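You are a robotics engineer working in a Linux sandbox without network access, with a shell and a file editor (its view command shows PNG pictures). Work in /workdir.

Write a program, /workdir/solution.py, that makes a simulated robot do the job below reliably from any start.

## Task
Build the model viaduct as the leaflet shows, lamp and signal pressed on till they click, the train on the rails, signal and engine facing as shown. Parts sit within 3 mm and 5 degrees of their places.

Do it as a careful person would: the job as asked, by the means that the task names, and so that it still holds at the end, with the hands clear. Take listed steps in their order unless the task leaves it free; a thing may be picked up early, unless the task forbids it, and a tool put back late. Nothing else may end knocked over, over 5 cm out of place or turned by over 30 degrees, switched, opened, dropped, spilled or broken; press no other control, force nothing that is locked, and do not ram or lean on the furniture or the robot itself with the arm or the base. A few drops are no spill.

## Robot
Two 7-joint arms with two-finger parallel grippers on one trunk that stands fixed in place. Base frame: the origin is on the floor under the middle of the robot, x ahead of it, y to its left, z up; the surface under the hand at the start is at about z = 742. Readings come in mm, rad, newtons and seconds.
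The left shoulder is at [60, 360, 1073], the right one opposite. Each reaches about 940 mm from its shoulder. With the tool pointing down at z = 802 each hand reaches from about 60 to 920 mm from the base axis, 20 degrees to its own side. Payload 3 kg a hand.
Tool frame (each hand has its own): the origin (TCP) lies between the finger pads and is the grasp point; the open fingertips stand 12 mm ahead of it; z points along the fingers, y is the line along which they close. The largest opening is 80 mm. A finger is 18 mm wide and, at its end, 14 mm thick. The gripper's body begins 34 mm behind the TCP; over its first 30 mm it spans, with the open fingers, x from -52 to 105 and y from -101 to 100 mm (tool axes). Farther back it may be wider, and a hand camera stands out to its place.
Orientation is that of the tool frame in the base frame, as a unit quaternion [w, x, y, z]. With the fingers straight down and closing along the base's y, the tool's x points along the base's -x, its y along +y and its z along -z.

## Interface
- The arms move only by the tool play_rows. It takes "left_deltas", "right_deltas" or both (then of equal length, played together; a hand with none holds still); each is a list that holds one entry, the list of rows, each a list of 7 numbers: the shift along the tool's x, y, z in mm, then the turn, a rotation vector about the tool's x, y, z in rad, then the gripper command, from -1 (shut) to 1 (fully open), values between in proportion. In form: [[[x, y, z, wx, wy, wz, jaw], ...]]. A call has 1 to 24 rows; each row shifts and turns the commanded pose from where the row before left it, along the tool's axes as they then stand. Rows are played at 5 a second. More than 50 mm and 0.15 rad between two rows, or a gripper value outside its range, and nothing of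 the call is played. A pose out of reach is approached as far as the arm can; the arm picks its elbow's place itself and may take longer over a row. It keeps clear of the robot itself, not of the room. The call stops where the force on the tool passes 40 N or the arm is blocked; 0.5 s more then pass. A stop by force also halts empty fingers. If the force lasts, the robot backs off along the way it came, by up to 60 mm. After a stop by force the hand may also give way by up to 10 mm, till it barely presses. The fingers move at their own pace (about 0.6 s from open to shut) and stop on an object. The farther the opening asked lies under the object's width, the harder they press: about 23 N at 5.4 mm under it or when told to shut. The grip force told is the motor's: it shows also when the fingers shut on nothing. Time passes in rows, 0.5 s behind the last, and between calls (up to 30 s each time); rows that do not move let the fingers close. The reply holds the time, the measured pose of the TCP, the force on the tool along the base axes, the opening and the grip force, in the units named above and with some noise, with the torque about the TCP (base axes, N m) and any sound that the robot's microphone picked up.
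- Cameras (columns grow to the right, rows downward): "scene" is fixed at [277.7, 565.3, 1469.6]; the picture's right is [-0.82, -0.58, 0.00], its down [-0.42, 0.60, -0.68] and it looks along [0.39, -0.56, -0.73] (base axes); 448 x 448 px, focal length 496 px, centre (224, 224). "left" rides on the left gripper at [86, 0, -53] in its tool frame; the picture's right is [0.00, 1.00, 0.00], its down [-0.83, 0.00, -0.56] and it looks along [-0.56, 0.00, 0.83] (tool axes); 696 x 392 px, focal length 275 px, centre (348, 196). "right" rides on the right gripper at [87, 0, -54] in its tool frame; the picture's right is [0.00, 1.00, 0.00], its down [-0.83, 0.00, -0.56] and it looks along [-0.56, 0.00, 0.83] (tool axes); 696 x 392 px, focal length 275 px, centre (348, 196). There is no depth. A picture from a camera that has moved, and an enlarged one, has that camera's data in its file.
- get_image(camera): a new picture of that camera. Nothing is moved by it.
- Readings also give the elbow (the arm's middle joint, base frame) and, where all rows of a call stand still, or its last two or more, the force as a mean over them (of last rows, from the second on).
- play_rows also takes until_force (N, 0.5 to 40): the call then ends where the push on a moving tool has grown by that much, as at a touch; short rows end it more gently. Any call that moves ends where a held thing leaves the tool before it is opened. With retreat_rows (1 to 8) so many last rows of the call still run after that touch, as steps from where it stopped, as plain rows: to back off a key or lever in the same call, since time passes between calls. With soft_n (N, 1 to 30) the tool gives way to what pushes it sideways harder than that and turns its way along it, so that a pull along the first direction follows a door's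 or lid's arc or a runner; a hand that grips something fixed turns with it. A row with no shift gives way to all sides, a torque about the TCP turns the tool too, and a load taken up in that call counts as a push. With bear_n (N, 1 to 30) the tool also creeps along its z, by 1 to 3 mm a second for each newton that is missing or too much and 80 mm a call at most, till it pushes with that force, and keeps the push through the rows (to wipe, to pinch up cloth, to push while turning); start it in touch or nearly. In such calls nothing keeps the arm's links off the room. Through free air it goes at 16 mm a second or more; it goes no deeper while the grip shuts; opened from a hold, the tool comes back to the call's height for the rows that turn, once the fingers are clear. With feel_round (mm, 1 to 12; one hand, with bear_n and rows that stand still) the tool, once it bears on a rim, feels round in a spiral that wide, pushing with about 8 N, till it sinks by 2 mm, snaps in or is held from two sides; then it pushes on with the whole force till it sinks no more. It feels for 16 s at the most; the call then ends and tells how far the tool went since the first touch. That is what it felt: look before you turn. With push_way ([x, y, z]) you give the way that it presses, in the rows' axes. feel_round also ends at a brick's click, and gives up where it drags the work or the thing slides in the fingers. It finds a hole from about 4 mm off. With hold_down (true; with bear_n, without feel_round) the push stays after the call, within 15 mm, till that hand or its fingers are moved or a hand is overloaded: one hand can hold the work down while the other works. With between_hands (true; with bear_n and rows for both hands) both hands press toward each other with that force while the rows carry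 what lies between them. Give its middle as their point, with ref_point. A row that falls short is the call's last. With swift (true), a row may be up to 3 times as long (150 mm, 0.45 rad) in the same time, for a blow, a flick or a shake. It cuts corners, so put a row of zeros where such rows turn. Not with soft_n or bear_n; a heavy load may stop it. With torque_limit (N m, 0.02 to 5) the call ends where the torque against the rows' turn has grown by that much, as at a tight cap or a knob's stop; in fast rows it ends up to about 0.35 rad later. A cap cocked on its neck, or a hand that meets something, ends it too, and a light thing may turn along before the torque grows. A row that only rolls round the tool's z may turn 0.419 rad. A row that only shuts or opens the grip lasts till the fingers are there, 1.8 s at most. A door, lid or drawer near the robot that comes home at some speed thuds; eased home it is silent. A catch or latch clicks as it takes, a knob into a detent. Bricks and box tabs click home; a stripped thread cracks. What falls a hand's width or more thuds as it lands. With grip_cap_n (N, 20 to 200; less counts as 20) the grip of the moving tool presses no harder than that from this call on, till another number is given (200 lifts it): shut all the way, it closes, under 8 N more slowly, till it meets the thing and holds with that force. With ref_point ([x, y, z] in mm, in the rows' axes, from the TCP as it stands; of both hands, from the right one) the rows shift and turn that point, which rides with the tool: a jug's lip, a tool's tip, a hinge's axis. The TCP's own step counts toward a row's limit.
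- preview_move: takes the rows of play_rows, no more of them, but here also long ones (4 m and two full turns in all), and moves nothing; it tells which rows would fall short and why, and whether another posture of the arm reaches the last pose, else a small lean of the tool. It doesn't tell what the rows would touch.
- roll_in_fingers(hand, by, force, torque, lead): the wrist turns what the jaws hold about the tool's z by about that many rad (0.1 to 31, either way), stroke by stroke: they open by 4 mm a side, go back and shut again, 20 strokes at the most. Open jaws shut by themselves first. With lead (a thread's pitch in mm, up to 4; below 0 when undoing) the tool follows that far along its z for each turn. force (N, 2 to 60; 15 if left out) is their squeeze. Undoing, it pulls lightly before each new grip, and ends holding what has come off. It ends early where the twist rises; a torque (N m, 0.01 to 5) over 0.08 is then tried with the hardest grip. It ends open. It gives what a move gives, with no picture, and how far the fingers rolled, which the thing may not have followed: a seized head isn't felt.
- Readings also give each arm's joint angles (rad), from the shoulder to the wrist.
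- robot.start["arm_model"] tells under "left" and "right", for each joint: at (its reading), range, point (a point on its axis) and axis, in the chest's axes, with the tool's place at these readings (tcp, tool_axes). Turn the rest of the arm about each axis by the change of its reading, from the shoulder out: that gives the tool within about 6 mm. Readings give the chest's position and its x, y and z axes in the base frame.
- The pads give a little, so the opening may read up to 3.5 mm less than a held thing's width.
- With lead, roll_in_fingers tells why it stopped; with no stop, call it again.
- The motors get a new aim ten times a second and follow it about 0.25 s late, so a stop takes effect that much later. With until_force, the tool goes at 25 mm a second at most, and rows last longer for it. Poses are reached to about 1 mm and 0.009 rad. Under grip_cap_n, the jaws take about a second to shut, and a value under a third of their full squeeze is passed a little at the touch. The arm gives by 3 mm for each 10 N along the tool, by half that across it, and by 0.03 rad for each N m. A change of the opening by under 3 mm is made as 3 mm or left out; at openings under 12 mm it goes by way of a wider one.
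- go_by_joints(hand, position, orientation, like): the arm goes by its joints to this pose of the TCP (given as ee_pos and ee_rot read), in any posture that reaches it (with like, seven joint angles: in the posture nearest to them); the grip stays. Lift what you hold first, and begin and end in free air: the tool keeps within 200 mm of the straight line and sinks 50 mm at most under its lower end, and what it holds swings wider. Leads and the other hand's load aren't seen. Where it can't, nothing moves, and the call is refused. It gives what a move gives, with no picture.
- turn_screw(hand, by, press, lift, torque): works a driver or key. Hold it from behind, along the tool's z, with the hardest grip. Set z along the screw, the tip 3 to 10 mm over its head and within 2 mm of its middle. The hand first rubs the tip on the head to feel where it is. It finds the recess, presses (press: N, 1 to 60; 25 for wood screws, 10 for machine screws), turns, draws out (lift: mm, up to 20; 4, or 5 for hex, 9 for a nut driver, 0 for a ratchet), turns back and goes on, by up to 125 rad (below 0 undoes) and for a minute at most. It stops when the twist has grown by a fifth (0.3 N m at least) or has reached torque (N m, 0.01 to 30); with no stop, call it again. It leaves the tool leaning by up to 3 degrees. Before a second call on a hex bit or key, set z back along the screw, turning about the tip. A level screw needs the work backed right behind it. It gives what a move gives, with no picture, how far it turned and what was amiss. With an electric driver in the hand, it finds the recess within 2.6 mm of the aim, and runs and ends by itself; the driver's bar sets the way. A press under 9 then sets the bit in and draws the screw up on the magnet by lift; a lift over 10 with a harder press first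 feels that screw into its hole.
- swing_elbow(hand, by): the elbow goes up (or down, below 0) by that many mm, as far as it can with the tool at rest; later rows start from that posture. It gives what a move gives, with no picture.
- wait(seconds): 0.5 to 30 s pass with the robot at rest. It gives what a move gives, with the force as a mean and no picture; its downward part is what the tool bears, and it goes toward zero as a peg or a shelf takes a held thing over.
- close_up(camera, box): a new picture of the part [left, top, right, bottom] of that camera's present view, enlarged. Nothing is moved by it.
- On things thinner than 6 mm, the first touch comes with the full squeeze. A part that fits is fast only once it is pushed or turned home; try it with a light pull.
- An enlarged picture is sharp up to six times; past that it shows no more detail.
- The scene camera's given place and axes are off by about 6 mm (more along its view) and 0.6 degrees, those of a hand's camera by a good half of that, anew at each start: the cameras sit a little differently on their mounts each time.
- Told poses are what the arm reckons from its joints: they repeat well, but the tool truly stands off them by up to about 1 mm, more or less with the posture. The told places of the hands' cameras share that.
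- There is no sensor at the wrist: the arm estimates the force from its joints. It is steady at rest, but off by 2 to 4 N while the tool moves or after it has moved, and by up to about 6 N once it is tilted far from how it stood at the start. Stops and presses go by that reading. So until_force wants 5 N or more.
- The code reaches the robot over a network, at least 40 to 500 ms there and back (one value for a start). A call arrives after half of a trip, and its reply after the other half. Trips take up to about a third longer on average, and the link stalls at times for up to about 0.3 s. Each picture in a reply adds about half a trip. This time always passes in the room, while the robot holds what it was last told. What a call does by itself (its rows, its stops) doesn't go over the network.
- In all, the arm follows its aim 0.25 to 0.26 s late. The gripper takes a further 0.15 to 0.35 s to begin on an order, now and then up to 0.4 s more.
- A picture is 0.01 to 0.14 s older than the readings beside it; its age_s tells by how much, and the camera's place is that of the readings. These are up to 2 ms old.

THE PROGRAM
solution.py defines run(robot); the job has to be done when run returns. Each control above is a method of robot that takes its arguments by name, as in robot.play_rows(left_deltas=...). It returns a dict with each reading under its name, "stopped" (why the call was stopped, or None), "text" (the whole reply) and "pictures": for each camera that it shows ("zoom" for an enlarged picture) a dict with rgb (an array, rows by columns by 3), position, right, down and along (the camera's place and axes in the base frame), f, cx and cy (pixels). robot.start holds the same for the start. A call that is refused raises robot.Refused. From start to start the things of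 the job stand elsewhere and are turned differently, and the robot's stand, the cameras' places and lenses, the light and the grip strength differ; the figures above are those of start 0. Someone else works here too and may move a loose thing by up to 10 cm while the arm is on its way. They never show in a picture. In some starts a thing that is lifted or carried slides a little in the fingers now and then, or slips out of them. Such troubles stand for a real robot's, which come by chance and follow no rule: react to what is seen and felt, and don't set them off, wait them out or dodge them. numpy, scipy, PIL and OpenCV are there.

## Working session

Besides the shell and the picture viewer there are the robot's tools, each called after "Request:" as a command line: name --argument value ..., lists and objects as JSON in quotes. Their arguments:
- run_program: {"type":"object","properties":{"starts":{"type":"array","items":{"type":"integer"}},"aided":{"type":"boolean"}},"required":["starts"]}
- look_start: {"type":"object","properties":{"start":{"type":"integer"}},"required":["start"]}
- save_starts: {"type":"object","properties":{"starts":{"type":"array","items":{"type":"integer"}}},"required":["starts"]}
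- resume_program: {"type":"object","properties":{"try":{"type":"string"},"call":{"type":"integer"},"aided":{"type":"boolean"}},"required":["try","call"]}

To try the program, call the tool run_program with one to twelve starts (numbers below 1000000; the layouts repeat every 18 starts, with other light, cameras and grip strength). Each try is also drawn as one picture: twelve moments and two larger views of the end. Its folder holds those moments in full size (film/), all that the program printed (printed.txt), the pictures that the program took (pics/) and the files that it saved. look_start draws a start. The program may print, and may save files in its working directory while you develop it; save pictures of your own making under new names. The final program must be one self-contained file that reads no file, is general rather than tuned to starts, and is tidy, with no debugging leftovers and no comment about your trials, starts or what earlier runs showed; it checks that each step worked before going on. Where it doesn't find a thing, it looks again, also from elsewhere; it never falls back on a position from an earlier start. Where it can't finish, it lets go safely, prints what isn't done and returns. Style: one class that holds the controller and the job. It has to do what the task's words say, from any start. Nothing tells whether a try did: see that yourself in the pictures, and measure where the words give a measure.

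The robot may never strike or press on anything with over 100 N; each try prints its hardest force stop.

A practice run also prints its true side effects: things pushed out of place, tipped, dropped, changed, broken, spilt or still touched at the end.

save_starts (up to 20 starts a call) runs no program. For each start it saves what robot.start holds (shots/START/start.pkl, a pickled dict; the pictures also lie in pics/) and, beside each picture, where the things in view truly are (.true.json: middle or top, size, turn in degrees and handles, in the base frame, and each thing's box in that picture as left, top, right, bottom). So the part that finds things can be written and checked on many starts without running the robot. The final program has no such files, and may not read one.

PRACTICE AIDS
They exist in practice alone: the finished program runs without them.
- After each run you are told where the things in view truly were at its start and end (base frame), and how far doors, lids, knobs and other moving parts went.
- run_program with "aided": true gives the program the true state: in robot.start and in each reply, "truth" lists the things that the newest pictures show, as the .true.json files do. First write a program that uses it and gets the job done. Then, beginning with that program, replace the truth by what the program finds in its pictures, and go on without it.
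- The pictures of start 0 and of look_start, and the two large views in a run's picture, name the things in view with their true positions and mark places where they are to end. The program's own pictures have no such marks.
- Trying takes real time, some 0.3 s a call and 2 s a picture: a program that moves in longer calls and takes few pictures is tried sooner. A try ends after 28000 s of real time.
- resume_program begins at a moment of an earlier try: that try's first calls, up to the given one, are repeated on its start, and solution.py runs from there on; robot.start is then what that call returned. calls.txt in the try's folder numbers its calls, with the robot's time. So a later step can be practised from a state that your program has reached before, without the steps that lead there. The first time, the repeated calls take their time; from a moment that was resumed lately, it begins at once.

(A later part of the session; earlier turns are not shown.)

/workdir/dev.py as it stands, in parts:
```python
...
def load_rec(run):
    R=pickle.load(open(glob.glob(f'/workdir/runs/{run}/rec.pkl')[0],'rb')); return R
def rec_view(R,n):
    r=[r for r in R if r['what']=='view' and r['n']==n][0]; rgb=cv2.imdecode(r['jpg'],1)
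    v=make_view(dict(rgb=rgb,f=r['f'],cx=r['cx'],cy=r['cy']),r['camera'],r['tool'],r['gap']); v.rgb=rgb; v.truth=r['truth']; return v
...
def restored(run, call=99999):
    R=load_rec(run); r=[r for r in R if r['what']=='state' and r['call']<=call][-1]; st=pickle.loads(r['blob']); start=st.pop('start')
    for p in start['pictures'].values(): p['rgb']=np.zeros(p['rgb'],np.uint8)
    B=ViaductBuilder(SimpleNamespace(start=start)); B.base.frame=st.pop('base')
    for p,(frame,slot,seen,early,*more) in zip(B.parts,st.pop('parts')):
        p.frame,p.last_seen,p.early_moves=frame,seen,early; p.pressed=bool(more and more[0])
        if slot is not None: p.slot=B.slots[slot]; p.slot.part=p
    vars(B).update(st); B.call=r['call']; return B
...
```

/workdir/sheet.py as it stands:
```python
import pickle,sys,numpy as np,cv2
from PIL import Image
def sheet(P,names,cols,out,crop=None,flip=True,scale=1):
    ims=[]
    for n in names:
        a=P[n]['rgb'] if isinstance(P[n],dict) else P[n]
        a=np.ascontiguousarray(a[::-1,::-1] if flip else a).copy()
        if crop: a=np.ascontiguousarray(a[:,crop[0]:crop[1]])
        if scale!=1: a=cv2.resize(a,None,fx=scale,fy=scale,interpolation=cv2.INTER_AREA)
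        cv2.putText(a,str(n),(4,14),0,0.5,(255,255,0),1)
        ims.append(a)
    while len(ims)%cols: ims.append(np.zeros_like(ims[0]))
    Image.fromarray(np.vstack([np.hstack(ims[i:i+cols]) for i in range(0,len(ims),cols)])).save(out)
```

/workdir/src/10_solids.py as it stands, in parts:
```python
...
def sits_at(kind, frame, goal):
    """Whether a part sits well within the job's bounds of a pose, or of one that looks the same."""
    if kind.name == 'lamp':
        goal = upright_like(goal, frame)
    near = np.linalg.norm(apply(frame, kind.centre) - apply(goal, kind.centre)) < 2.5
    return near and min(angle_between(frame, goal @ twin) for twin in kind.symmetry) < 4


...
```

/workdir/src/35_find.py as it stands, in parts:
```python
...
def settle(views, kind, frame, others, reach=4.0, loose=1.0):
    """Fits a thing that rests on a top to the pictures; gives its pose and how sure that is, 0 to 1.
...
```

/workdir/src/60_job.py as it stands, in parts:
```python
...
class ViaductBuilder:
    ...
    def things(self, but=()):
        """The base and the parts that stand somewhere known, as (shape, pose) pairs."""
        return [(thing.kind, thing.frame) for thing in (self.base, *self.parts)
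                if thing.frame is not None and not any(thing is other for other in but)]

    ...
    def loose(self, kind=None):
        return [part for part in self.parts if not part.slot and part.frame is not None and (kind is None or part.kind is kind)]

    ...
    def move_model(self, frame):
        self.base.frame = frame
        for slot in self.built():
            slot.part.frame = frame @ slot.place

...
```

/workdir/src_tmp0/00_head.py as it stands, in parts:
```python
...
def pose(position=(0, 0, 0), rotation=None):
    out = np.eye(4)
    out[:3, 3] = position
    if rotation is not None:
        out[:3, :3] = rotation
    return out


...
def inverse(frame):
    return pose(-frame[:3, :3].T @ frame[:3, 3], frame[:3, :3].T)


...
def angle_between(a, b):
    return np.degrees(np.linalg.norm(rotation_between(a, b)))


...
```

```bash
cd /workdir; cat src/20_kit.py; cat dev.py; cat debug.py
```

```text
# ---------------------------------------------------------------- the kit
# Each part's origin is the middle of its underside; x runs along the viaduct and z up.

def base_solids():
    solids = [block(270, 120, (0, 7), 'black'), box((-18, 18), (-60, 60), (7, 8.2), 'water')]
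    for side in (-1, 1):
        xs = sorted((18 * side, 135 * side))
        pockets = [(35 * side, 0, 24.8, 40.8), (107 * side, 0, 28.8, 40.8)] + [(-70, -44, 30.8, 20.8)] * (side < 0)
        solids.append(box(xs, (-60, 60), (7, 10), 'earth', 'cream'))
        solids += plate(xs, (-60, 60), (10, 16), pockets, 'earth', 'grass')
    return solids


def pier_solids():
    return [block(24, 40, (0, 4.8), 'stone', chamfer=(1.2, 0)), block(19.8, 35.8, (4.8, 50), 'brick'),
            block(28, 44, (50, 54), 'stone', 'cream'), *plate((-14, 14), (-22, 22), (54, 59), [(0, 0, 20.8, 36.8)], 'stone')]


def abutment_solids():
    return [block(28, 40, (0, 4.6), 'stone', chamfer=(1.2, 0)), block(23.8, 35.8, (4.6, 50), 'brick'),
            box((-16, 14), (-22, 22), (50, 54), 'stone', 'cream'),
            *plate((-16, 14), (-22, 22), (54, 59), [(-6.9, 0, 11, 36.8)], 'stone'),
            block(13, 35.9, (59, 90), 'brick', at=(5.45, 0)), block(13, 35.9, (90, 94), 'stone', at=(5.45, 0), chamfer=(0, 1.2))]


def hut_solids():
    roof = [(x, y, z) for x in (-15.4, 15.4) for y, z in ((-10.8, 22.2), (10.8, 22.2), (0, 31.1))]
    return [block(30, 20, (0, 6), 'earth', chamfer=(1, 0)), block(29.6, 19.9, (6, 22.2), 'wall'),
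            block(5.4, 20.1, (6, 19), 'door'), solid(roof, 'wall', 'slate')]


def arch_solids():
    solids = [*plate((-34.55, 34.55), (-18, 18), (34.1, 40), [(0, 0, 17.6, 17.6)], 'red')]
    vault = [(25 * np.cos(a), 5 + 25 * np.sin(a)) for a in np.radians(np.linspace(0, 180, 9))]
    for (x0, z0), (x1, z1) in zip(vault, vault[1:]):
        solids.append(solid([(x, y, z) for y in (-17.9, 17.9) for x, low in ((x0, z0), (x1, z1)) for z in (low, 34.1)], 'brick'))
    for side in (-1, 1):
        solids.append(block(9.5, 36, (0, 4.9), 'stone', at=(29.75 * side, 0), chamfer=(1.2, 0)))
        solids.append(block(9.5, 35.8, (4.9, 34.1), 'brick', at=(29.75 * side, 0)))
    return solids


def deck_solids():
    pockets = [(0, 0, 200.8, 25), (0, 21.5, 170.8, 8.6), (0, -21.5, 170.8, 8.6)]
    return [*(block(16, 16, (0, 5), 'stone', at=(x, 0), chamfer=(1.2, 0)) for x in (-70, 0, 70)),
            block(242, 58.2, (5, 11), 'stone', 'cream'), *plate((-121, 121), (-29.1, 29.1), (11, 15), pockets, 'stone'),
            *(lathe([(2.5, 15), (2.5, 20.3), (1.4, 22)], 'brass', (x, 21.5), 12) for x in (-103, 103))]


def track_solids():
    return [block(200, 24.2, (0, 9), 'ballast', chamfer=(1.2, 0)),
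            *(block(200, 2.1, (9, 11.5), 'black', 'steel', at=(0, y)) for y in (-8.1, 8.1))]


def parapet_solids():
    return [block(170, 7.9, (0, 16.4), 'brick', chamfer=(1, 0)), block(170, 8.2, (16.4, 18.4), 'stone')]


def post_foot(paint):
    return [solid(lathe([(7.5, 0), (7.5, 8)], paint).points @ turn(Z, 22.5), paint), lathe([(7.5, 8), (7.5, 13), (2.9, 16)], paint)]


def lamp_solids():
    return [*post_foot('dark green'), lathe([(2.45, 16), (2, 38)], 'dark green'),
            lathe([(2.6, 38), (4.7, 45)], 'glass'), lathe([(5.2, 45), (0.8, 49)], 'dark green')]


def signal_solids():
    return [*post_foot('white'), lathe([(2.45, 16), (2, 51.5)], 'white'), lathe([(2.6, 51.5), (0.3, 55.5)], 'black'),
            *(box(xs, (-3.2, -2), (43.6, 48.2), paint) for xs, paint in (((-15, -12), 'scarlet'), ((-12, -9.6), 'white'), ((-9.6, 2.6), 'scarlet')))]


def wheels(xs):
    return [solid([(x + 6 * np.cos(a), y + side, 6 + 6 * np.sin(a)) for a in np.radians(range(0, 360, 30)) for side in (-1.2, 1.2)], 'black')
            for x in xs for y in (-7.5, 7.5)]


def wagon_solids():
    return [block(43.8, 23.9, (9.2, 12.6), 'black'), block(44.2, 23.9, (12.6, 26.4), 'yellow', 'load'), *wheels((-11, 11)),
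            *(block(1, 22.2, (6.3, 12.5), 'scarlet', at=(x, 0)) for x in (-21.8, 21.8))]


def engine_solids():
    roof = [(x, side * y, z) for x in (-25.9, -8.9) for side in (-1, 1) for y, z in ((12.4, 36.3), (6.5, 38.7))]
    return [block(52.6, 24, (10.8, 13.6), 'black'), block(30, 12.6, (4, 10.8), 'black'), *wheels((-13, 13)),
            box((-24.7, -9.9), (-12.3, 12.3), (13.6, 36.3), 'green'), solid(roof, 'black'),
            box((-9.9, 14), (-12, 12), (13.6, 23.9), 'green'), lathe([(7.6, -9.9), (7.6, 18)], 'green', (0, 23.2), 12, True),
            lathe([(7.6, 18), (7.6, 24.7)], 'black', (0, 23.2), 12, True),
            lathe([(3.8, 29), (3.8, 33.2), (1.9, 35.2)], 'brass', (4, 0)), lathe([(2.2, 29), (2.9, 39)], 'black', (21.2, 0)),
            *(block(0.7, 22.1, (7.8, 13.5), 'scarlet', at=(x, 0)) for x in (-26.65, 26.65))]


def resting_poses(form, symmetry):
    """The ways a shape can lie on a flat top, each as a pose with the shape's centre over the origin."""
    hulls = [ConvexHull(s.points) for s in form.solids]
    mass_centre = np.average([h.points.mean(0) for h in hulls], axis=0, weights=[h.volume for h in hulls])
    facets = ConvexHull(form.corners).equations
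    heights = -(facets[:, :3] @ mass_centre + facets[:, 3])
    downs = []
    for down in (-Z, X, -X, Y, -Y, Z):
        for _ in range(20):
            down = facets[np.argmax(facets[:, :3] @ down / heights), :3]
        sole = form.corners[form.corners @ down > (form.corners @ down).max() - 0.3]
        steady = np.ptp(sole, axis=0).max() > 0.25 * np.ptp(form.corners @ down)
        if steady and all(down @ twin[:3, :3] @ other < 0.95 for other in downs for twin in symmetry):
            downs.append(down)
    return [lowered(form, down) for down in downs]


def leaning_poses(form, symmetry):
    """Poses in which a shape stands on one of its edges, as it does when it leans on something."""
    downs = []
    for axis, angle in product((X, Y, Z), np.arange(0, 360, 22.5)):
        down = turn(axis, angle) @ np.roll(axis, 1)
        low = np.ptp(form.corners @ down) < 105
        if low and angle % 90 and all(down @ twin[:3, :3] @ other < 0.98 for other in downs for twin in symmetry):
            downs.append(down)
    return [lowered(form, down) for down in downs]


def lowered(form, down):
    """The pose in which one of a shape's directions points down, with its centre over the origin and its lowest point at zero."""
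    rotation = Rotation.align_vectors([-Z], [down])[0].as_matrix()
    middle = rotation @ form.centre
    return pose((-middle[0], -middle[1], -(form.corners @ rotation[2]).min()), rotation)


def make_kind(name, solids, fold=1, spacing=4.0):
    """A kind of part: its shape, the turns about z that leave it looking the same, and its ways to lie."""
    kind = shape(solids, spacing)
    kind.name = name
    kind.symmetry = [pose(rotation=turn(Z, 360 * i / fold)) for i in range(fold)]
    kind.rests = resting_poses(kind, kind.symmetry)
    kind.leanings = leaning_poses(kind, kind.symmetry)
    kind.pinches = cache(partial(pinches_of, kind))
    return kind


def make_kit():
    kinds = [make_kind('base', base_solids(), spacing=5),
             make_kind('abutment', abutment_solids()), make_kind('pier', pier_solids(), 2),
             make_kind('hut', hut_solids(), 2, 3), make_kind('arch', arch_solids(), 2),
             make_kind('deck', deck_solids()), make_kind('track', track_solids(), 2),
             make_kind('parapet', parapet_solids(), 2), make_kind('lamp', lamp_solids(), 8, 2.5),
             make_kind('signal', signal_solids(), spacing=2.5), make_kind('wagon', wagon_solids(), 2, 3),
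             make_kind('engine', engine_solids(), spacing=3)]
    return {kind.name: kind for kind in kinds}


# The leaflet's steps in their order: the part, its place on the base, and its turn about z there.
STEPS = [('abutment', (-107, 0, 10), 180), ('abutment', (107, 0, 10), 0), ('pier', (-35, 0, 10), 0), ('pier', (35, 0, 10), 0),
         ('hut', (-70, -44, 10), 0), ('arch', (-70, 0, 64), 0), ('arch', (70, 0, 64), 0), ('arch', (0, 0, 64), 0),
         ('deck', (0, 0, 99), 0), ('track', (0, 0, 110), 0), ('parapet', (0, 21.5, 109), 0), ('parapet', (0, -21.5, 109), 0),
         ('lamp', (-103, 21.5, 114), 0), ('signal', (103, 21.5, 114), 0), ('wagon', (-36, 0, 119.6), 0), ('engine', (36, 0, 119.6), 0)]
POSTS = ('lamp', 'signal')
TRAIN = ('wagon', 'engine')


# ---------------------------------------------------------------- the hand, in the tool frame

def finger_solids(gap, grown=0.0):
    """Pad, slanting shank and root of both fingers."""
    sections = [(9, [(12, 0, 14.5), (-8, 0, 15.5)]), (10, [(-6, 8, 14.5), (-23, 17, 26.5)]),
                (10.5, [(-23, 10.5, 26.5), (-36, 10.5, 26.5)])]
    return [solid([(a * (half + grown), side * (gap / 2 + y), z + grown * (z > 0)) for a in (-1, 1)
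                   for z, inner, outer in levels for y in (inner - grown, outer + grown)], 'black')
            for side in (-1, 1) for half, levels in sections]


def hand_body_solids():
    """Palm, the box on its back, the camera on its stalk, and the wrist."""
    camera = [(75, -66), (92, -48), (113, -62), (97, -84), (30, -98), (30, -85)]
    return [solid([(a * x, b * y, z) for x, y, z in ((20, 101, -34), (32, 104, -102)) for a in (-1, 1) for b in (-1, 1)], 'white'),
            box((-52, -20), (-17, 17), (-84, -44), 'black'),
            solid([(x, y, z) for x, z in camera for y in (-16, 16)], 'black'),
            lathe([(52, -270), (50, -100)], 'white'), box((0, 80), (-80, 80), (-160, -110), 'white')]


@cache
def fingers(gap, grown=0.0):
    return body(finger_solids(gap, grown))


@cache
def hand_skin(gap):
    return np.vstack([shape(hand_body_solids(), 12).skin, shape(finger_solids(gap), 6).skin])


HAND_BODY = body(hand_body_solids())
LENS = np.array([86.0, 0.0, -53.0])
import pickle,sys,json,time,glob,os
for f in sorted(glob.glob('/workdir/src/*.py')): exec(compile(open(f).read(),f,'exec'))
from PIL import Image
from sheet import sheet
np.set_printoptions(legacy='1.25',suppress=True,precision=2,linewidth=170)
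def mkview(p,fix=np.eye(4)):
    R=np.array([p['right'],p['down'],p['along']]).T; U,_,V=np.linalg.svd(R)
    return SimpleNamespace(camera=pose(p['position'],U@V)@fix,f=p['f'],centre=np.array([p['cx'],p['cy']])-.5,rgb=p['rgb'],
        image=p["rgb"],blockers=[])
def overlay(v,form,T,others=(),img=None,col=(0,255,255)):
    img=v.rgb.copy() if img is None else img
    t=trace_edges(v,form,T,list(others),1,0.3)
    if t is None: return img
    P=apply(T,form.edges.points[t.index]);H=form.edges.half[t.index]@T[:3,:3].T*0.6
    for a,b in zip(project(v,P-H)[0],project(v,P+H)[0]):
        cv2.line(img,tuple(np.rint(a*16).astype(int)),tuple(np.rint(b*16).astype(int)),col,1,cv2.LINE_AA,4)
    return img
NAMES={'scenic river base':'base','tall brick abutment':'abutment','brick pier':'pier','long brick parapet':'parapet','brick arch':'arch','viaduct deck':'deck','railway track':'track','model steam engine':'engine','model coal wagon':'wagon','model lineside hut':'hut','model lamp post':'lamp','model railway signal':'signal'}
def things_of(tr): return tr['things'] if isinstance(tr,dict) else tr
MOUNT=pose((86,0,-53),np.array([[0,1,0],[-.8273,0,-.5617],[-.5617,0,.8273]]).T)
def realview(p,M=np.eye(4),gap=80):
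    cam=told_camera(p); v=make_view(p,cam@M,cam@inverse(MOUNT),gap); v.rgb=p['rgb']; return v
def note(*a,**k): pass
note_state=note_play=note_view=note_fit=note_world=note_plan=note
def load_rec(run):
    R=pickle.load(open(glob.glob(f'/workdir/runs/{run}/rec.pkl')[0],'rb')); return R
def rec_view(R,n):
    r=[r for r in R if r['what']=='view' and r['n']==n][0]; rgb=cv2.imdecode(r['jpg'],1)
    v=make_view(dict(rgb=rgb,f=r['f'],cx=r['cx'],cy=r['cy']),r['camera'],r['tool'],r['gap']); v.rgb=rgb; v.truth=r['truth']; return v
def yawof(T): return np.degrees(np.arctan2(T[1,0],T[0,0]))
def restored(run, call=99999):
    R=load_rec(run); r=[r for r in R if r['what']=='state' and r['call']<=call][-1]; st=pickle.loads(r['blob']); start=st.pop('start')
    for p in start['pictures'].values(): p['rgb']=np.zeros(p['rgb'],np.uint8)
    B=ViaductBuilder(SimpleNamespace(start=start)); B.base.frame=st.pop('base')
    for p,(frame,slot,seen,early,*more) in zip(B.parts,st.pop('parts')):
        p.frame,p.last_seen,p.early_moves=frame,seen,early; p.pressed=bool(more and more[0])
        if slot is not None: p.slot=B.slots[slot]; p.slot.part=p
    vars(B).update(st); B.call=r['call']; return B
def fs(x): return f'<{x[0,3]:.1f},{x[1,3]:.1f},{x[2,3]:.1f} yaw{yawof(x):.1f} tilt{np.degrees(np.arccos(np.clip(x[2,2],-1,1))):.1f}>'
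def why(B,part,n=5,maxlean=70):
    kind=part.kind; gs=grasps_of(kind,part.frame); out=[]
    clouds={'fix':B.fixtures,'own':apply(part.frame,kind.skin)}
    for i,(k,T) in enumerate(B.things([part])):
        if np.linalg.norm(T[:3,3]-part.frame[:3,3])<300: clouds[k.name+str(i)]=apply(T,k.skin)
    for g in gs:
        t=part.frame@g.frame; lean=np.degrees(np.arccos(-t[2,2]))
        if lean>maxlean or abs(t[2,1])>.2: continue
        room=[solve_arm(a,[t])[1][0] for a in B.arms.values()]
        res={n:hand_gaps(t,g.opening,c) for n,c in clouds.items()}
        out.append((min(min(r[0],r[1]-2.7) for r in res.values()),f"w{g.width} lean{lean:.0f} yaw{yawof(t):.0f} room{np.array(room)} low{height_over_table(fingers(g.opening),t):.1f} "+str({n:np.array(r) for n,r in res.items() if r[0]<.5 or r[1]<3})))
    print(kind.name,fs(part.frame),len(gs),B.mat)
    for o in sorted(out,key=lambda o:-o[0])[:n]: print('   ',o[1])
def topview(B,name='v/top.png',extra=()):
    s=1.3; img=np.full((int(760*s),int(1000*s),3),235,np.uint8)
    px=lambda P:np.rint(np.c_[(500-P[:,1])*s,(1050-P[:,0])*s]).astype(np.int32)
    n,r,f,l=B.mat; cv2.fillConvexPoly(img,px(np.array([[n,r],[f,r],[f,l],[n,l]])),(170,170,170))
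    for p in px(B.fixtures[::3]): cv2.circle(img,tuple(p),1,(0,0,255),-1)
    for k,T in [*B.things(),*extra]:
        for so in k.solids: cv2.polylines(img,[cv2.convexHull(px(apply(T,so.points)))],True,(0,0,0),1)
        cv2.putText(img,getattr(k,'name','')[:4],tuple(px(T[None,:3,3])[0]+8),0,.4,(200,0,0),1)
    Image.fromarray(img).save(name)
RUNOF={**{s:f'015_start{s}' for s in (2,3,4,5)},**{s:f'017_start{s}' for s in (0,1,7,8,10,13)},**{s:f'018_start{s}' for s in (6,9,11,12,14,15,16,17)}}
def surveyed(s):
    R=load_rec(RUNOF[s]); return restored(RUNOF[s],[r for r in R if r['what']=='state'][0]['call'])
def world(s):
    B=surveyed(s); *fr,B.fixtures,B.mat=pickle.load(open(f'/workdir/v/world{s}.pkl','rb'))
    for p,f in zip(B.parts,fr): p.frame=f
    return B
# ---- dev only
import pickle, time, traceback, resource
_SELF = [None]
_LOG = open('log.txt', 'w', buffering=1); _REC = []; _T0 = time.time(); _N = [0, 0]
np.set_printoptions(legacy='1.25', suppress=True, precision=1, linewidth=200)
def _f(x):
    if isinstance(x, np.ndarray) and x.shape == (4, 4):
        return f'<{x[0,3]:.1f},{x[1,3]:.1f},{x[2,3]:.1f} yaw{np.degrees(np.arctan2(x[1,0],x[0,0])):.1f} tilt{np.degrees(np.arccos(np.clip(x[2,2],-1,1))):.1f}>'
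    if isinstance(x, (float, np.floating)): return f'{x:.2f}'
    return str(x)
def note(*a): print(f'[{time.time()-_T0:.0f}s c{_N[1]}]', *map(_f, a), file=_LOG)
def note_play(self, hand, rows, options):
    r = self.reading; t = self.tool(hand); extra = [l for l in r['text'].split('\n') if l.strip() and 'joints allow' not in l and not l.startswith(('left_', 'right_', 'time', 'chest', 'truth')) and 'stops so far' not in l]
    note(' play', hand[0], len(rows), options or '', f"t={r['time']:.0f}", t[:3, 3], 'err', t[:3, 3] - self.aim[hand][:3, 3], angle_between(t, self.aim[hand]), 'F', r[hand + '_force'], 'gap', self.gap(hand), 'el', int(r[hand + '_elbow'][2]), (r['stopped'] or '')[:70], ' | '.join(l for l in extra if l not in (r['stopped'] or ''))[:300])
def note_view(self, hand, view, picture, gap):
    view.number = _N[0]; _N[0] += 1; _SELF[0] = self
    _REC.append(dict(what='view', n=view.number, call=_N[1], hand=hand, jpg=cv2.imencode('.png', picture['rgb'])[1], f=view.f, cx=picture['cx'], cy=picture['cy'], camera=view.camera, raw=np.allclose(self.mount_error[hand], np.eye(4)), tool=view.tool, gap=gap, truth=_TRUTH[0]))
def note_fit(what, view, form, frame, sure, prior):
    name = getattr(form, 'name', 'asm'); d = apply(frame, form.centre) - apply(prior, form.centre)
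    note(what, f'v{view.number}', name, float(sure), frame, 'd', d, np.degrees(rotation_between(prior, frame)))
    _REC.append(dict(what=what, n=view.number, name=name, members=[(m.name, p) for m, p in form.members], frame=frame, prior=prior, sure=sure, blockers=[(b.name, p) for b, p in view.blockers[1:]]))
def note_world(self):
    note('world', self.mat, [p.kind.name for p in self.parts if p.frame is None])
    _REC.append(dict(what='world', mat=self.mat, fixtures=self.fixtures, base=self.base.frame, parts=[(p.kind.name, p.frame) for p in self.parts]))
def note_plan(p):
    t = p.part.frame @ p.grasp.frame; e = p.end @ p.grasp.frame
    lean = lambda t: round(float(np.degrees(np.arccos(np.clip(-t[2, 2], -1, 1)))))
    note('PLAN', p.part.kind.name, p.hand, 'cost', p.cost, 'w', p.grasp.width, 'lean', lean(t), lean(e), 'from', p.part.frame, 'to', 'slot' if p.twin is not None else p.end)
def note_state(self):
    start = {k: v for k, v in self.robot.start.items() if k not in ('pictures', 'truth')}
    start['pictures'] = {c: {**p, 'rgb': p['rgb'].shape} for c, p in self.robot.start['pictures'].items()}
    st = {k: getattr(self, k) for k in ('aim', 'opening', 'mount', 'mount_error', 'parked', 'mat', 'fixtures')}
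    st.update(start=start, base=self.base.frame, parts=[(p.frame, p.slot and p.slot.number, p.last_seen, p.early_moves, p.pressed) for p in self.parts], reading={k: v for k, v in self.reading.items() if k not in ('pictures', 'truth')})
    _REC.append(dict(what='state', call=_N[1], blob=pickle.dumps(st))); note('state', resource.getrusage(resource.RUSAGE_SELF).ru_maxrss // 1024)
def _restore(robot):
    import base64, zlib
    st = pickle.loads(zlib.decompress(base64.b64decode(_STATE[1]))); _N[1] = _STATE[0]
    robot.start = st.pop('start')
    for p in robot.start['pictures'].values(): p['rgb'] = np.zeros(p['rgb'], np.uint8)
    self = ViaductBuilder(robot); self.base.frame = st.pop('base')
    for p, (frame, slot, seen, early, *more) in zip(self.parts, st.pop('parts')):
        p.frame, p.last_seen, p.early_moves = frame, seen, early; p.pressed = bool(more and more[0])
        if slot is not None: p.slot = self.slots[slot]; p.slot.part = p
    vars(self).update(st); self.survey = lambda: None
    self.run()
_STATE = None
_TRUTH = [None]
class _Robot:
    def __init__(s, r): s._r = r; s.start = r.start; s.Refused = r.Refused
    def __getattr__(s, name):
        def call(**k):
            _N[1] += 1; out = getattr(s._r, name)(**k); _TRUTH[0] = out.get('truth'); return out
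        return call
_run = run
def run(robot):
    try: (_restore if _STATE else _run)(_Robot(robot))
    except Exception:
        note(traceback.format_exc()); print('CRASH', traceback.format_exc()[-300:])
    finally:
        for r in _REC:
            if r.get('raw'): r['camera'] = r['camera'] @ _SELF[0].mount_error[r['hand']]
        note('rss', resource.getrusage(resource.RUSAGE_SELF).ru_maxrss // 1024, 'cpu', time.process_time())
        pickle.dump(_REC, open('rec.pkl', 'wb'))
```

```bash
cd /workdir; grep -n "def sits_at" -A16 src/*.py; grep -n "def farthest_apart" -A8 src/*.py; grep -n "def nearest_twin" -A8 src/*.py; grep -n "def leaning_poses" -A25 src/*.py; cat d31.py; cat lg.sh sm.sh; cat zf.py
```

```text
src/10_solids.py:185:def sits_at(kind, frame, goal):
src/10_solids.py-186-    """Whether a part sits well within the job's bounds of a pose, or of one that looks the same."""
src/10_solids.py-187-    if kind.name == 'lamp':
src/10_solids.py-188-        goal = upright_like(goal, frame)
src/10_solids.py-189-    near = np.linalg.norm(apply(frame, kind.centre) - apply(goal, kind.centre)) < 2.5
src/10_solids.py-190-    return near and min(angle_between(frame, goal @ twin) for twin in kind.symmetry) < 4
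src/10_solids.py-191-
src/10_solids.py-192-
src/10_solids.py-193-def nearest_twin(kind, goal, frame):
src/10_solids.py-194-    """Of the poses in which a part looks as it does at the goal, the one nearest to a given pose."""
src/10_solids.py-195-    return min((goal @ twin for twin in kind.symmetry), key=partial(angle_between, frame))
src/10_solids.py:180:def farthest_apart(form, a, b):
src/10_solids.py-181-    """How far any corner of a shape lies apart in two poses."""
src/10_solids.py-182-    return np.linalg.norm(apply(a, form.corners) - apply(b, form.corners), axis=1).max()
src/10_solids.py-183-
src/10_solids.py-184-
src/10_solids.py-185-def sits_at(kind, frame, goal):
src/10_solids.py-186-    """Whether a part sits well within the job's bounds of a pose, or of one that looks the same."""
src/10_solids.py-187-    if kind.name == 'lamp':
src/10_solids.py-188-        goal = upright_like(goal, frame)
src/10_solids.py:193:def nearest_twin(kind, goal, frame):
src/10_solids.py-194-    """Of the poses in which a part looks as it does at the goal, the one nearest to a given pose."""
src/10_solids.py-195-    return min((goal @ twin for twin in kind.symmetry), key=partial(angle_between, frame))
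src/20_kit.py:110:def leaning_poses(form, symmetry):
src/20_kit.py-111-    """Poses in which a shape stands on one of its edges, as it does when it leans on something."""
src/20_kit.py-112-    downs = []
src/20_kit.py-113-    for axis, angle in product((X, Y, Z), np.arange(0, 360, 22.5)):
src/20_kit.py-114-        down = turn(axis, angle) @ np.roll(axis, 1)
src/20_kit.py-115-        low = np.ptp(form.corners @ down) < 105
src/20_kit.py-116-        if low and angle % 90 and all(down @ twin[:3, :3] @ other < 0.98 for other in downs for twin in symmetry):
src/20_kit.py-117-            downs.append(down)
src/20_kit.py-118-    return [lowered(form, down) for down in downs]
src/20_kit.py-119-
src/20_kit.py-120-
src/20_kit.py-121-def lowered(form, down):
src/20_kit.py-122-    """The pose in which one of a shape's directions points down, with its centre over the origin and its lowest point at zero."""
src/20_kit.py-123-    rotation = Rotation.align_vectors([-Z], [down])[0].as_matrix()
src/20_kit.py-124-    middle = rotation @ form.centre
src/20_kit.py-125-    return pose((-middle[0], -middle[1], -(form.corners @ rotation[2]).min()), rotation)
src/20_kit.py-126-
src/20_kit.py-127-
src/20_kit.py-128-def make_kind(name, solids, fold=1, spacing=4.0):
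src/20_kit.py-129-    """A kind of part: its shape, the turns about z that leave it looking the same, and its ways to lie."""
src/20_kit.py-130-    kind = shape(solids, spacing)
src/20_kit.py-131-    kind.name = name
src/20_kit.py-132-    kind.symmetry = [pose(rotation=turn(Z, 360 * i / fold)) for i in range(fold)]
src/20_kit.py-133-    kind.rests = resting_poses(kind, kind.symmetry)
src/20_kit.py-134-    kind.leanings = leaning_poses(kind, kind.symmetry)
src/20_kit.py-135-    kind.pinches = cache(partial(pinches_of, kind))
from dev import *
run='021_start50'; R=load_rec(run); B=restored(run,380); views=[rec_view(R,n) for n in (85,86,87)]
k=B.kit['wagon']; w=[p for p in B.parts if p.kind is k][0]; w.frame=None
area=(769-190,-437-190,769+190,-437+190); layer=cache(partial(plan_layer,views,area))
for rest in k.rests:
    print(fs(rest),[(round(float(s),3),fs(T)) for s,T in likely_poses(layer,area,k,rest,TABLE_Z,B.things(),2)])
res=sorted(search(views,layer,area,k,k.rests,B.things(),count=3),key=lambda r:-r[0])
for s,_,T in res: print(round(s,2),fs(T))
T=res[1][2]
for v in views:
    own,sup,_=snap_to_edges([v],k,T,B.things(),stiffness_of((1,1,.5),(.5,.5,1)),spreads=(.8,.4)); print(sup,colour_match([v],k,own,B.things()))
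def crop(v,T,ov):
    c=project(v,apply(T,k.centre))[0]; s=5; M=np.array([[s,0,220-s*c[0]],[0,s,220-s*c[1]]]); img=cv2.warpAffine(v.rgb,M,(440,440),flags=cv2.INTER_CUBIC)
    t=trace_edges(v,k,T,[],1,.3); P=apply(T,k.edges.points[t.index]);H=k.edges.half[t.index]@T[:3,:3].T*.5
    for p,q in zip(project(v,P-H)[0]@M[:,:2].T+M[:,2],project(v,P+H)[0]@M[:,:2].T+M[:,2]): cv2.line(img,tuple(np.rint(p*16).astype(int)),tuple(np.rint(q*16).astype(int)),(0,255,255),1,cv2.LINE_AA,4)
    return img
ims={str(i):crop(v,T,1) for i,v in enumerate(views)}; sheet(ims,list(ims),3,'v/fit.png')
#!/bin/bash
# lg.sh run [from-call] [to-call]
awk -v a=${2:-0} -v b=${3:-99999} '{ if (match($0,/ c[0-9]+\]/)) c=substr($0,RSTART+2,RLENGTH-3)+0; if (c>=a && c<=b) print }' /workdir/runs/$1/log.txt | grep -v '^    ' | sed -E "s/\{'until_force': ([0-9.]+)\}/UF\1/; s/stopped in row ([0-9]+) \((left|right) hand\)/STOP\1/; s/: the force on the tool changed.*as[a-z ]*//; s/^\[[0-9]+s /[/; s/ +/ /g" | cut -c1-${W:-200}
#!/bin/bash
# summary of a run: plans, mishaps, finds after the survey
W=${W:-140} /workdir/lg.sh $1 ${2:-48} ${3:-99999} | grep -E 'PLAN|MISHAP|found|heard|Error' | sed -E 's/ err \[.*heard/ heard/; s/\.[0-9]+//g; s/ cost / /; s/ from / /'
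from dev import *
# zf.py run:n[:p|:r] ...  overlay of the fitted (or :p prior) pose; run may be a start number of the newest run
K=make_kit(); ims={}; RR={}
for a in sys.argv[1:]:
    run,n=a.split(':')[:2]; n=int(n); run=sorted(glob.glob(f'runs/*_start{run}'))[-1][5:] if run.isdigit() else run
    R=RR.setdefault(run,None) or load_rec(run); RR[run]=R; v=rec_view(R,n); r=[r for r in R if r.get('n')==n and r['what']!='view' and r['name']!='asm'][0]
    k=K[r['name']]; T=r['prior'] if ':p' in a else r['frame']
    px=project(v,apply(T,k.corners))[0].clip(0,(696,392)); lo,hi=px.min(0)-15,px.max(0)+15; s=440/(hi-lo).max(); c=(lo+hi)/2
    M=np.array([[s,0,220-s*c[0]],[0,s,220-s*c[1]]]); img=cv2.warpAffine(v.rgb,M,(440,440),flags=cv2.INTER_CUBIC)
    img=(255*(img/255)**.7).astype(np.uint8)
    t=trace_edges(v,k,T,[],1,.3); P=apply(T,k.edges.points[t.index]);H=k.edges.half[t.index]@T[:3,:3].T*.5
    if ':r' not in a:
      for p,q in zip(project(v,P-H)[0]@M[:,:2].T+M[:,2],project(v,P+H)[0]@M[:,:2].T+M[:,2]): cv2.line(img,tuple(np.rint(p*16).astype(int)),tuple(np.rint(q*16).astype(int)),(0,255,255),1,cv2.LINE_AA,4)
    ims[a]=img
sheet(ims,list(ims),min(3,len(ims)),'v/fit.png')
```

```bash
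cd /workdir; export OMP_NUM_THREADS=1 OPENBLAS_NUM_THREADS=1; cat > d34.py <<'E'
from dev import *
import collections
# tied and free fits at the true goal and at wrong ones
out=[]
for run in sys.argv[2:]:
    R=load_rec(run); V={r['n']:r for r in R if r['what']=='view'}
    for r in R:
        if r['what']=='built':
            B=restored(run,V[r['n']]['call']-1); k=B.kit[r['name']]; v=rec_view(R,r['n']); 
            slot=[s for s in B.slots if not s.part][0]
            if slot.kind is not k: continue
            site=[q for q in R if q['what']=='site' and q['n']<r['n']][-1]; B.move_model(site['prior'])
            others=B.things([p for p in B.loose(k)])
            for tag,d in (('true',0*X),('x',4.5*X),('y',4.5*Y),('-y',-4.5*Y),('z',-5*Z)):
                G=r['prior']@pose(d)
                free=settle([v],k,G,others,3,loose=3); tied=settle([v],k,G,others,.8)
                out.append((run,r['n'],k.name,tag,free[1],(inverse(G)@free[0])[:3,3],angle_between(G,free[0]),sits_at(k,free[0],G),tied[1],(inverse(G)@tied[0])[:3,3],angle_between(G,tied[0]),sits_at(k,tied[0],G)))
pickle.dump(out,open(sys.argv[1],'wb'))
E
ls runs | grep -E '^(019|021)' | tr '\n' ' '
(time python d34.py v/s1.pkl $(ls runs | grep -E '^019_start') 021_start37 021_start38) 2>&1 | tail -4 &
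(time python d34.py v/s2.pkl $(ls runs | grep -E '^021_start' | grep -vE 'start3[678]')) 2>&1 | tail -4; wait
```

```text
019_start23 019_start27 019_start28 019_start30 019_start33 019_start34 021_start36 021_start37 021_start38 021_start39 021_start40 021_start42 021_start43 021_start44 021_start47 021_start49 021_start50 021_start53 
real	1m59.587s
user	1m57.677s
sys	0m1.021s

real	2m23.562s
user	2m20.996s
sys	0m1.395s
```

```bash
cd /workdir; cat > d35.py <<'E'
import pickle,numpy as np,collections
np.set_printoptions(suppress=True,precision=2,linewidth=170)
D=pickle.load(open('v/s1.pkl','rb'))+pickle.load(open('v/s2.pkl','rb'))
for k in dict.fromkeys(d[2] for d in D):
    T=[d for d in D if d[2]==k and d[3]=='true']
    print(k,len(T),'free sure',np.sort([d[4] for d in T])[:4],'tied',np.sort([d[8] for d in T])[:4],'med',np.median([d[8] for d in T]).round(2))
    for d in T:
        if not d[7]: print('    off',d[0][9:],d[1],round(d[4],2),d[5],round(d[6],1),'tied',round(d[8],2),d[9],round(d[10],1),d[11])
    for tag in ('x','y','-y','z'):
        W=[d for d in D if d[2]==k and d[3]==tag]
        acc=[d for d in W if d[7]]; ta=[d for d in W if not d[7] and d[11]]
        print('  ',tag,'free accepts',len(acc),np.sort([d[4] for d in acc])[::-1][:4],'tied ratio',np.sort([d[8]/d[4] for d in ta])[::-1][:5],'tied sure',np.sort([d[8] for d in ta])[::-1][:4])
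E
python d35.py
```

```text
abutment 35 free sure [0.14 0.21 0.71 0.75] tied [0.12 0.18 0.71 0.76] med 0.84
    off 37 34 0.14 [ 2.58 -1.92 -0.52] 1.5 tied 0.12 [ 0.03 -2.01 -0.06] 1.5 True
   x free accepts 8 [0.43 0.34 0.29 0.29] tied ratio [1.62 1.15 1.12 0.76 0.74] tied sure [0.6  0.53 0.36 0.31]
   y free accepts 24 [0.54 0.5  0.48 0.47] tied ratio [0.94 0.85 0.65 0.63 0.62] tied sure [0.52 0.49 0.49 0.46]
   -y free accepts 25 [0.53 0.5  0.49 0.49] tied ratio [0.8  0.67 0.61 0.61 0.59] tied sure [0.48 0.46 0.46 0.45]
   z free accepts 12 [0.62 0.59 0.58 0.57] tied ratio [0.95 0.85 0.75 0.63 0.62] tied sure [0.71 0.54 0.51 0.49]
pier 32 free sure [0.87 0.88 0.88 0.89] tied [0.87 0.88 0.88 0.89] med 0.94
   x free accepts 22 [0.55 0.5  0.46 0.45] tied ratio [0.5  0.43 0.43 0.42 0.41] tied sure [0.4  0.4  0.39 0.39]
   y free accepts 26 [0.58 0.53 0.44 0.43] tied ratio [0.53 0.49 0.49 0.46 0.42] tied sure [0.51 0.44 0.43 0.41]
   -y free accepts 29 [0.58 0.54 0.5  0.49] tied ratio [0.45 0.41 0.4 ] tied sure [0.42 0.39 0.36]
   z free accepts 13 [0.5  0.46 0.45 0.42] tied ratio [1.23 1.03 0.87 0.86 0.77] tied sure [0.52 0.5  0.41 0.37]
hut 16 free sure [0.76 0.82 0.83 0.85] tied [0.75 0.82 0.82 0.85] med 0.9
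   x free accepts 8 [0.52 0.51 0.43 0.42] tied ratio [0.77 0.7  0.67 0.64 0.55] tied sure [0.52 0.45 0.42 0.42]
   y free accepts 5 [0.46 0.44 0.39 0.37] tied ratio [1.01 0.71 0.66 0.65 0.65] tied sure [0.59 0.49 0.48 0.42]
   -y free accepts 3 [0.51 0.35 0.26] tied ratio [0.8  0.74 0.72 0.7  0.65] tied sure [0.54 0.48 0.48 0.47]
   z free accepts 13 [0.8  0.78 0.77 0.77] tied ratio [1.39 0.95 0.93] tied sure [0.76 0.75 0.62]
arch 48 free sure [0.8  0.82 0.84 0.87] tied [0.8  0.84 0.85 0.88] med 0.95
   x free accepts 1 [0.44] tied ratio [0.72 0.7  0.58 0.58 0.57] tied sure [0.56 0.49 0.46 0.45]
   y free accepts 0 [] tied ratio [0.87 0.8  0.47 0.46 0.4 ] tied sure [0.45 0.44 0.36 0.36]
   -y free accepts 0 [] tied ratio [0.49 0.42 0.42 0.4  0.4 ] tied sure [0.45 0.39 0.39 0.38]
   z free accepts 9 [0.47 0.37 0.35 0.34] tied ratio [0.92 0.75 0.67 0.65 0.65] tied sure [0.4  0.36 0.36 0.33]
deck 16 free sure [0.54 0.61 0.66 0.72] tied [0.53 0.59 0.61 0.66] med 0.8
    off 23 62 0.73 [-2.82 -1.02 -0.07] 0.2 tied 0.59 [-1.37 -1.03  0.08] 0.4 True
   x free accepts 3 [0.55 0.5  0.45] tied ratio [0.93 0.9  0.83 0.8  0.77] tied sure [0.74 0.67 0.67 0.64]
   y free accepts 1 [0.24] tied ratio [1.58 0.89 0.48 0.4  0.4 ] tied sure [0.3  0.3  0.28 0.27]
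   -y free accepts 1 [0.28] tied ratio [0.91 0.71 0.55 0.51 0.34] tied sure [0.29 0.26 0.24 0.24]
   z free accepts 2 [0.37 0.31] tied ratio [0.9  0.89 0.77 0.72 0.69] tied sure [0.5  0.48 0.47 0.44]
track 15 free sure [0.81 0.83 0.84 0.84] tied [0.81 0.82 0.84 0.87] med 0.89
   x free accepts 3 [0.76 0.75 0.65] tied ratio [0.93 0.91 0.9  0.9  0.89] tied sure [0.82 0.82 0.81 0.77]
   y free accepts 2 [0.54 0.48] tied ratio [1.25 1.25 0.79 0.64 0.62] tied sure [0.48 0.46 0.46 0.45]
   -y free accepts 0 [] tied ratio [0.9  0.77 0.73 0.71 0.7 ] tied sure [0.57 0.54 0.54 0.52]
   z free accepts 1 [0.79] tied ratio [0.99 0.98 0.98 0.97 0.97] tied sure [0.86 0.84 0.84 0.84]
parapet 31 free sure [0.65 0.65 0.68 0.71] tied [0.37 0.53 0.55 0.58] med 0.78
    off 30 72 0.71 [ 2.3   0.36 -1.24] 0.6 tied 0.7 [ 0.86  0.34 -0.4 ] 0.1 True
    off 33 72 0.79 [ 2.54  0.33 -1.17] 0.7 tied 0.84 [ 0.35  0.46 -0.04] 0.4 True
    off 38 73 0.86 [-3.35  0.33 -1.66] 0.7 tied 0.85 [-0.5   0.3  -0.26] 0.6 True
    off 39 64 0.92 [ 3.63  0.75 -0.92] 0.6 tied 0.91 [ 0.2   0.73 -0.16] 0.2 True
    off 43 71 0.94 [ 3.35  1.69 -0.26] 0.6 tied 0.78 [ 0.59  1.64 -0.07] 0.1 True
    off 43 85 0.88 [-3.41  0.24 -0.63] 0.9 tied 0.53 [-0.84  0.24 -0.16] 0.1 True
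    off 44 76 0.8 [ 3.25 -0.84 -0.85] 0.8 tied 0.68 [ 0.7  -0.83 -0.14] 0.6 True
    off 49 85 0.74 [-3.44 -1.56 -0.98] 0.6 tied 0.8 [-0.7  -1.44 -0.28] 0.2 True
    off 53 64 0.93 [-0.23 -2.41 -0.77] 0.7 tied 0.37 [-0.29  0.49  0.04] 0.1 True
   x free accepts 16 [0.96 0.93 0.87 0.81] tied ratio [1.02 0.85 0.84 0.81 0.77] tied sure [0.9  0.65 0.65 0.64]
   y free accepts 1 [0.34] tied ratio [1.19 1.1  1.   0.94 0.84] tied sure [0.89 0.51 0.46 0.41]
   -y free accepts 3 [0.93 0.64 0.19] tied ratio [2.06 1.18 1.04 0.78 0.6 ] tied sure [0.42 0.4  0.4  0.35]
   z free accepts 26 [0.93 0.92 0.92 0.91] tied ratio [1.21 0.99 0.77 0.6  0.4 ] tied sure [0.83 0.77 0.58 0.57]
lamp 15 free sure [0.81 0.88 0.88 0.91] tied [0.82 0.87 0.89 0.91] med 0.95
   x free accepts 1 [0.26] tied ratio [1.02 0.68 0.42 0.3  0.26] tied sure [0.28 0.25 0.24 0.22]
   y free accepts 0 [] tied ratio [0.67 0.39 0.39 0.28 0.22] tied sure [0.35 0.34 0.22 0.22]
   -y free accepts 2 [0.23 0.11] tied ratio [0.67 0.64 0.52 0.44 0.39] tied sure [0.39 0.32 0.23 0.21]
   z free accepts 1 [0.31] tied ratio [0.49 0.49 0.48 0.42 0.39] tied sure [0.43 0.41 0.38 0.38]
signal 15 free sure [0.85 0.86 0.88 0.89] tied [0.74 0.81 0.84 0.85] med 0.92
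    off 34 98 0.9 [0.4  0.11 0.68] 4.2 tied 0.81 [0.14 0.07 0.14] 1.9 True
   x free accepts 4 [0.42 0.33 0.31 0.3 ] tied ratio [0.7  0.58 0.51 0.5  0.5 ] tied sure [0.6  0.51 0.48 0.48]
   y free accepts 2 [0.23 0.2 ] tied ratio [0.93 0.68 0.53 0.31 0.31] tied sure [0.26 0.26 0.21 0.17]
   -y free accepts 4 [0.34 0.27 0.27 0.18] tied ratio [1.15 1.04 1.   0.28 0.19] tied sure [0.33 0.27 0.18 0.17]
   z free accepts 2 [0.52 0.48] tied ratio [1.06 1.04 1.02 0.86 0.61] tied sure [0.5  0.49 0.47 0.41]
wagon 15 free sure [0.36 0.6  0.6  0.66] tied [0.29 0.56 0.61 0.62] med 0.8
   x free accepts 10 [0.51 0.5  0.49 0.46] tied ratio [0.96 0.67 0.45 0.44 0.39] tied sure [0.47 0.44 0.41 0.35]
   y free accepts 3 [0.74 0.61 0.58] tied ratio [0.91 0.88 0.86 0.85 0.81] tied sure [0.61 0.58 0.58 0.54]
   -y free accepts 2 [0.56 0.54] tied ratio [1.13 1.01 0.99 0.97 0.91] tied sure [0.64 0.61 0.57 0.51]
   z free accepts 7 [0.55 0.53 0.46 0.34] tied ratio [0.98 0.97 0.81 0.8  0.78] tied sure [0.45 0.39 0.39 0.36]
engine 14 free sure [0.34 0.68 0.69 0.7 ] tied [0.3  0.68 0.69 0.71] med 0.72
    off 53 93 0.34 [ 1.53 -3.41 -0.14] 4.8 tied 0.3 [ 1.26 -0.57 -0.09] 0.7 True
   x free accepts 4 [0.32 0.31 0.27 0.19] tied ratio [1.07 0.99 0.93 0.85 0.82] tied sure [0.36 0.32 0.3  0.29]
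   y free accepts 1 [0.39] tied ratio [1.28 0.99 0.92 0.77 0.76] tied sure [0.43 0.31 0.27 0.26]
   -y free accepts 1 [0.28] tied ratio [1.07 1.01 0.91 0.85 0.83] tied sure [0.36 0.33 0.3  0.25]
   z free accepts 1 [0.4] tied ratio [1.01 0.79 0.53 0.49 0.48] tied sure [0.41 0.34 0.33 0.32]
```

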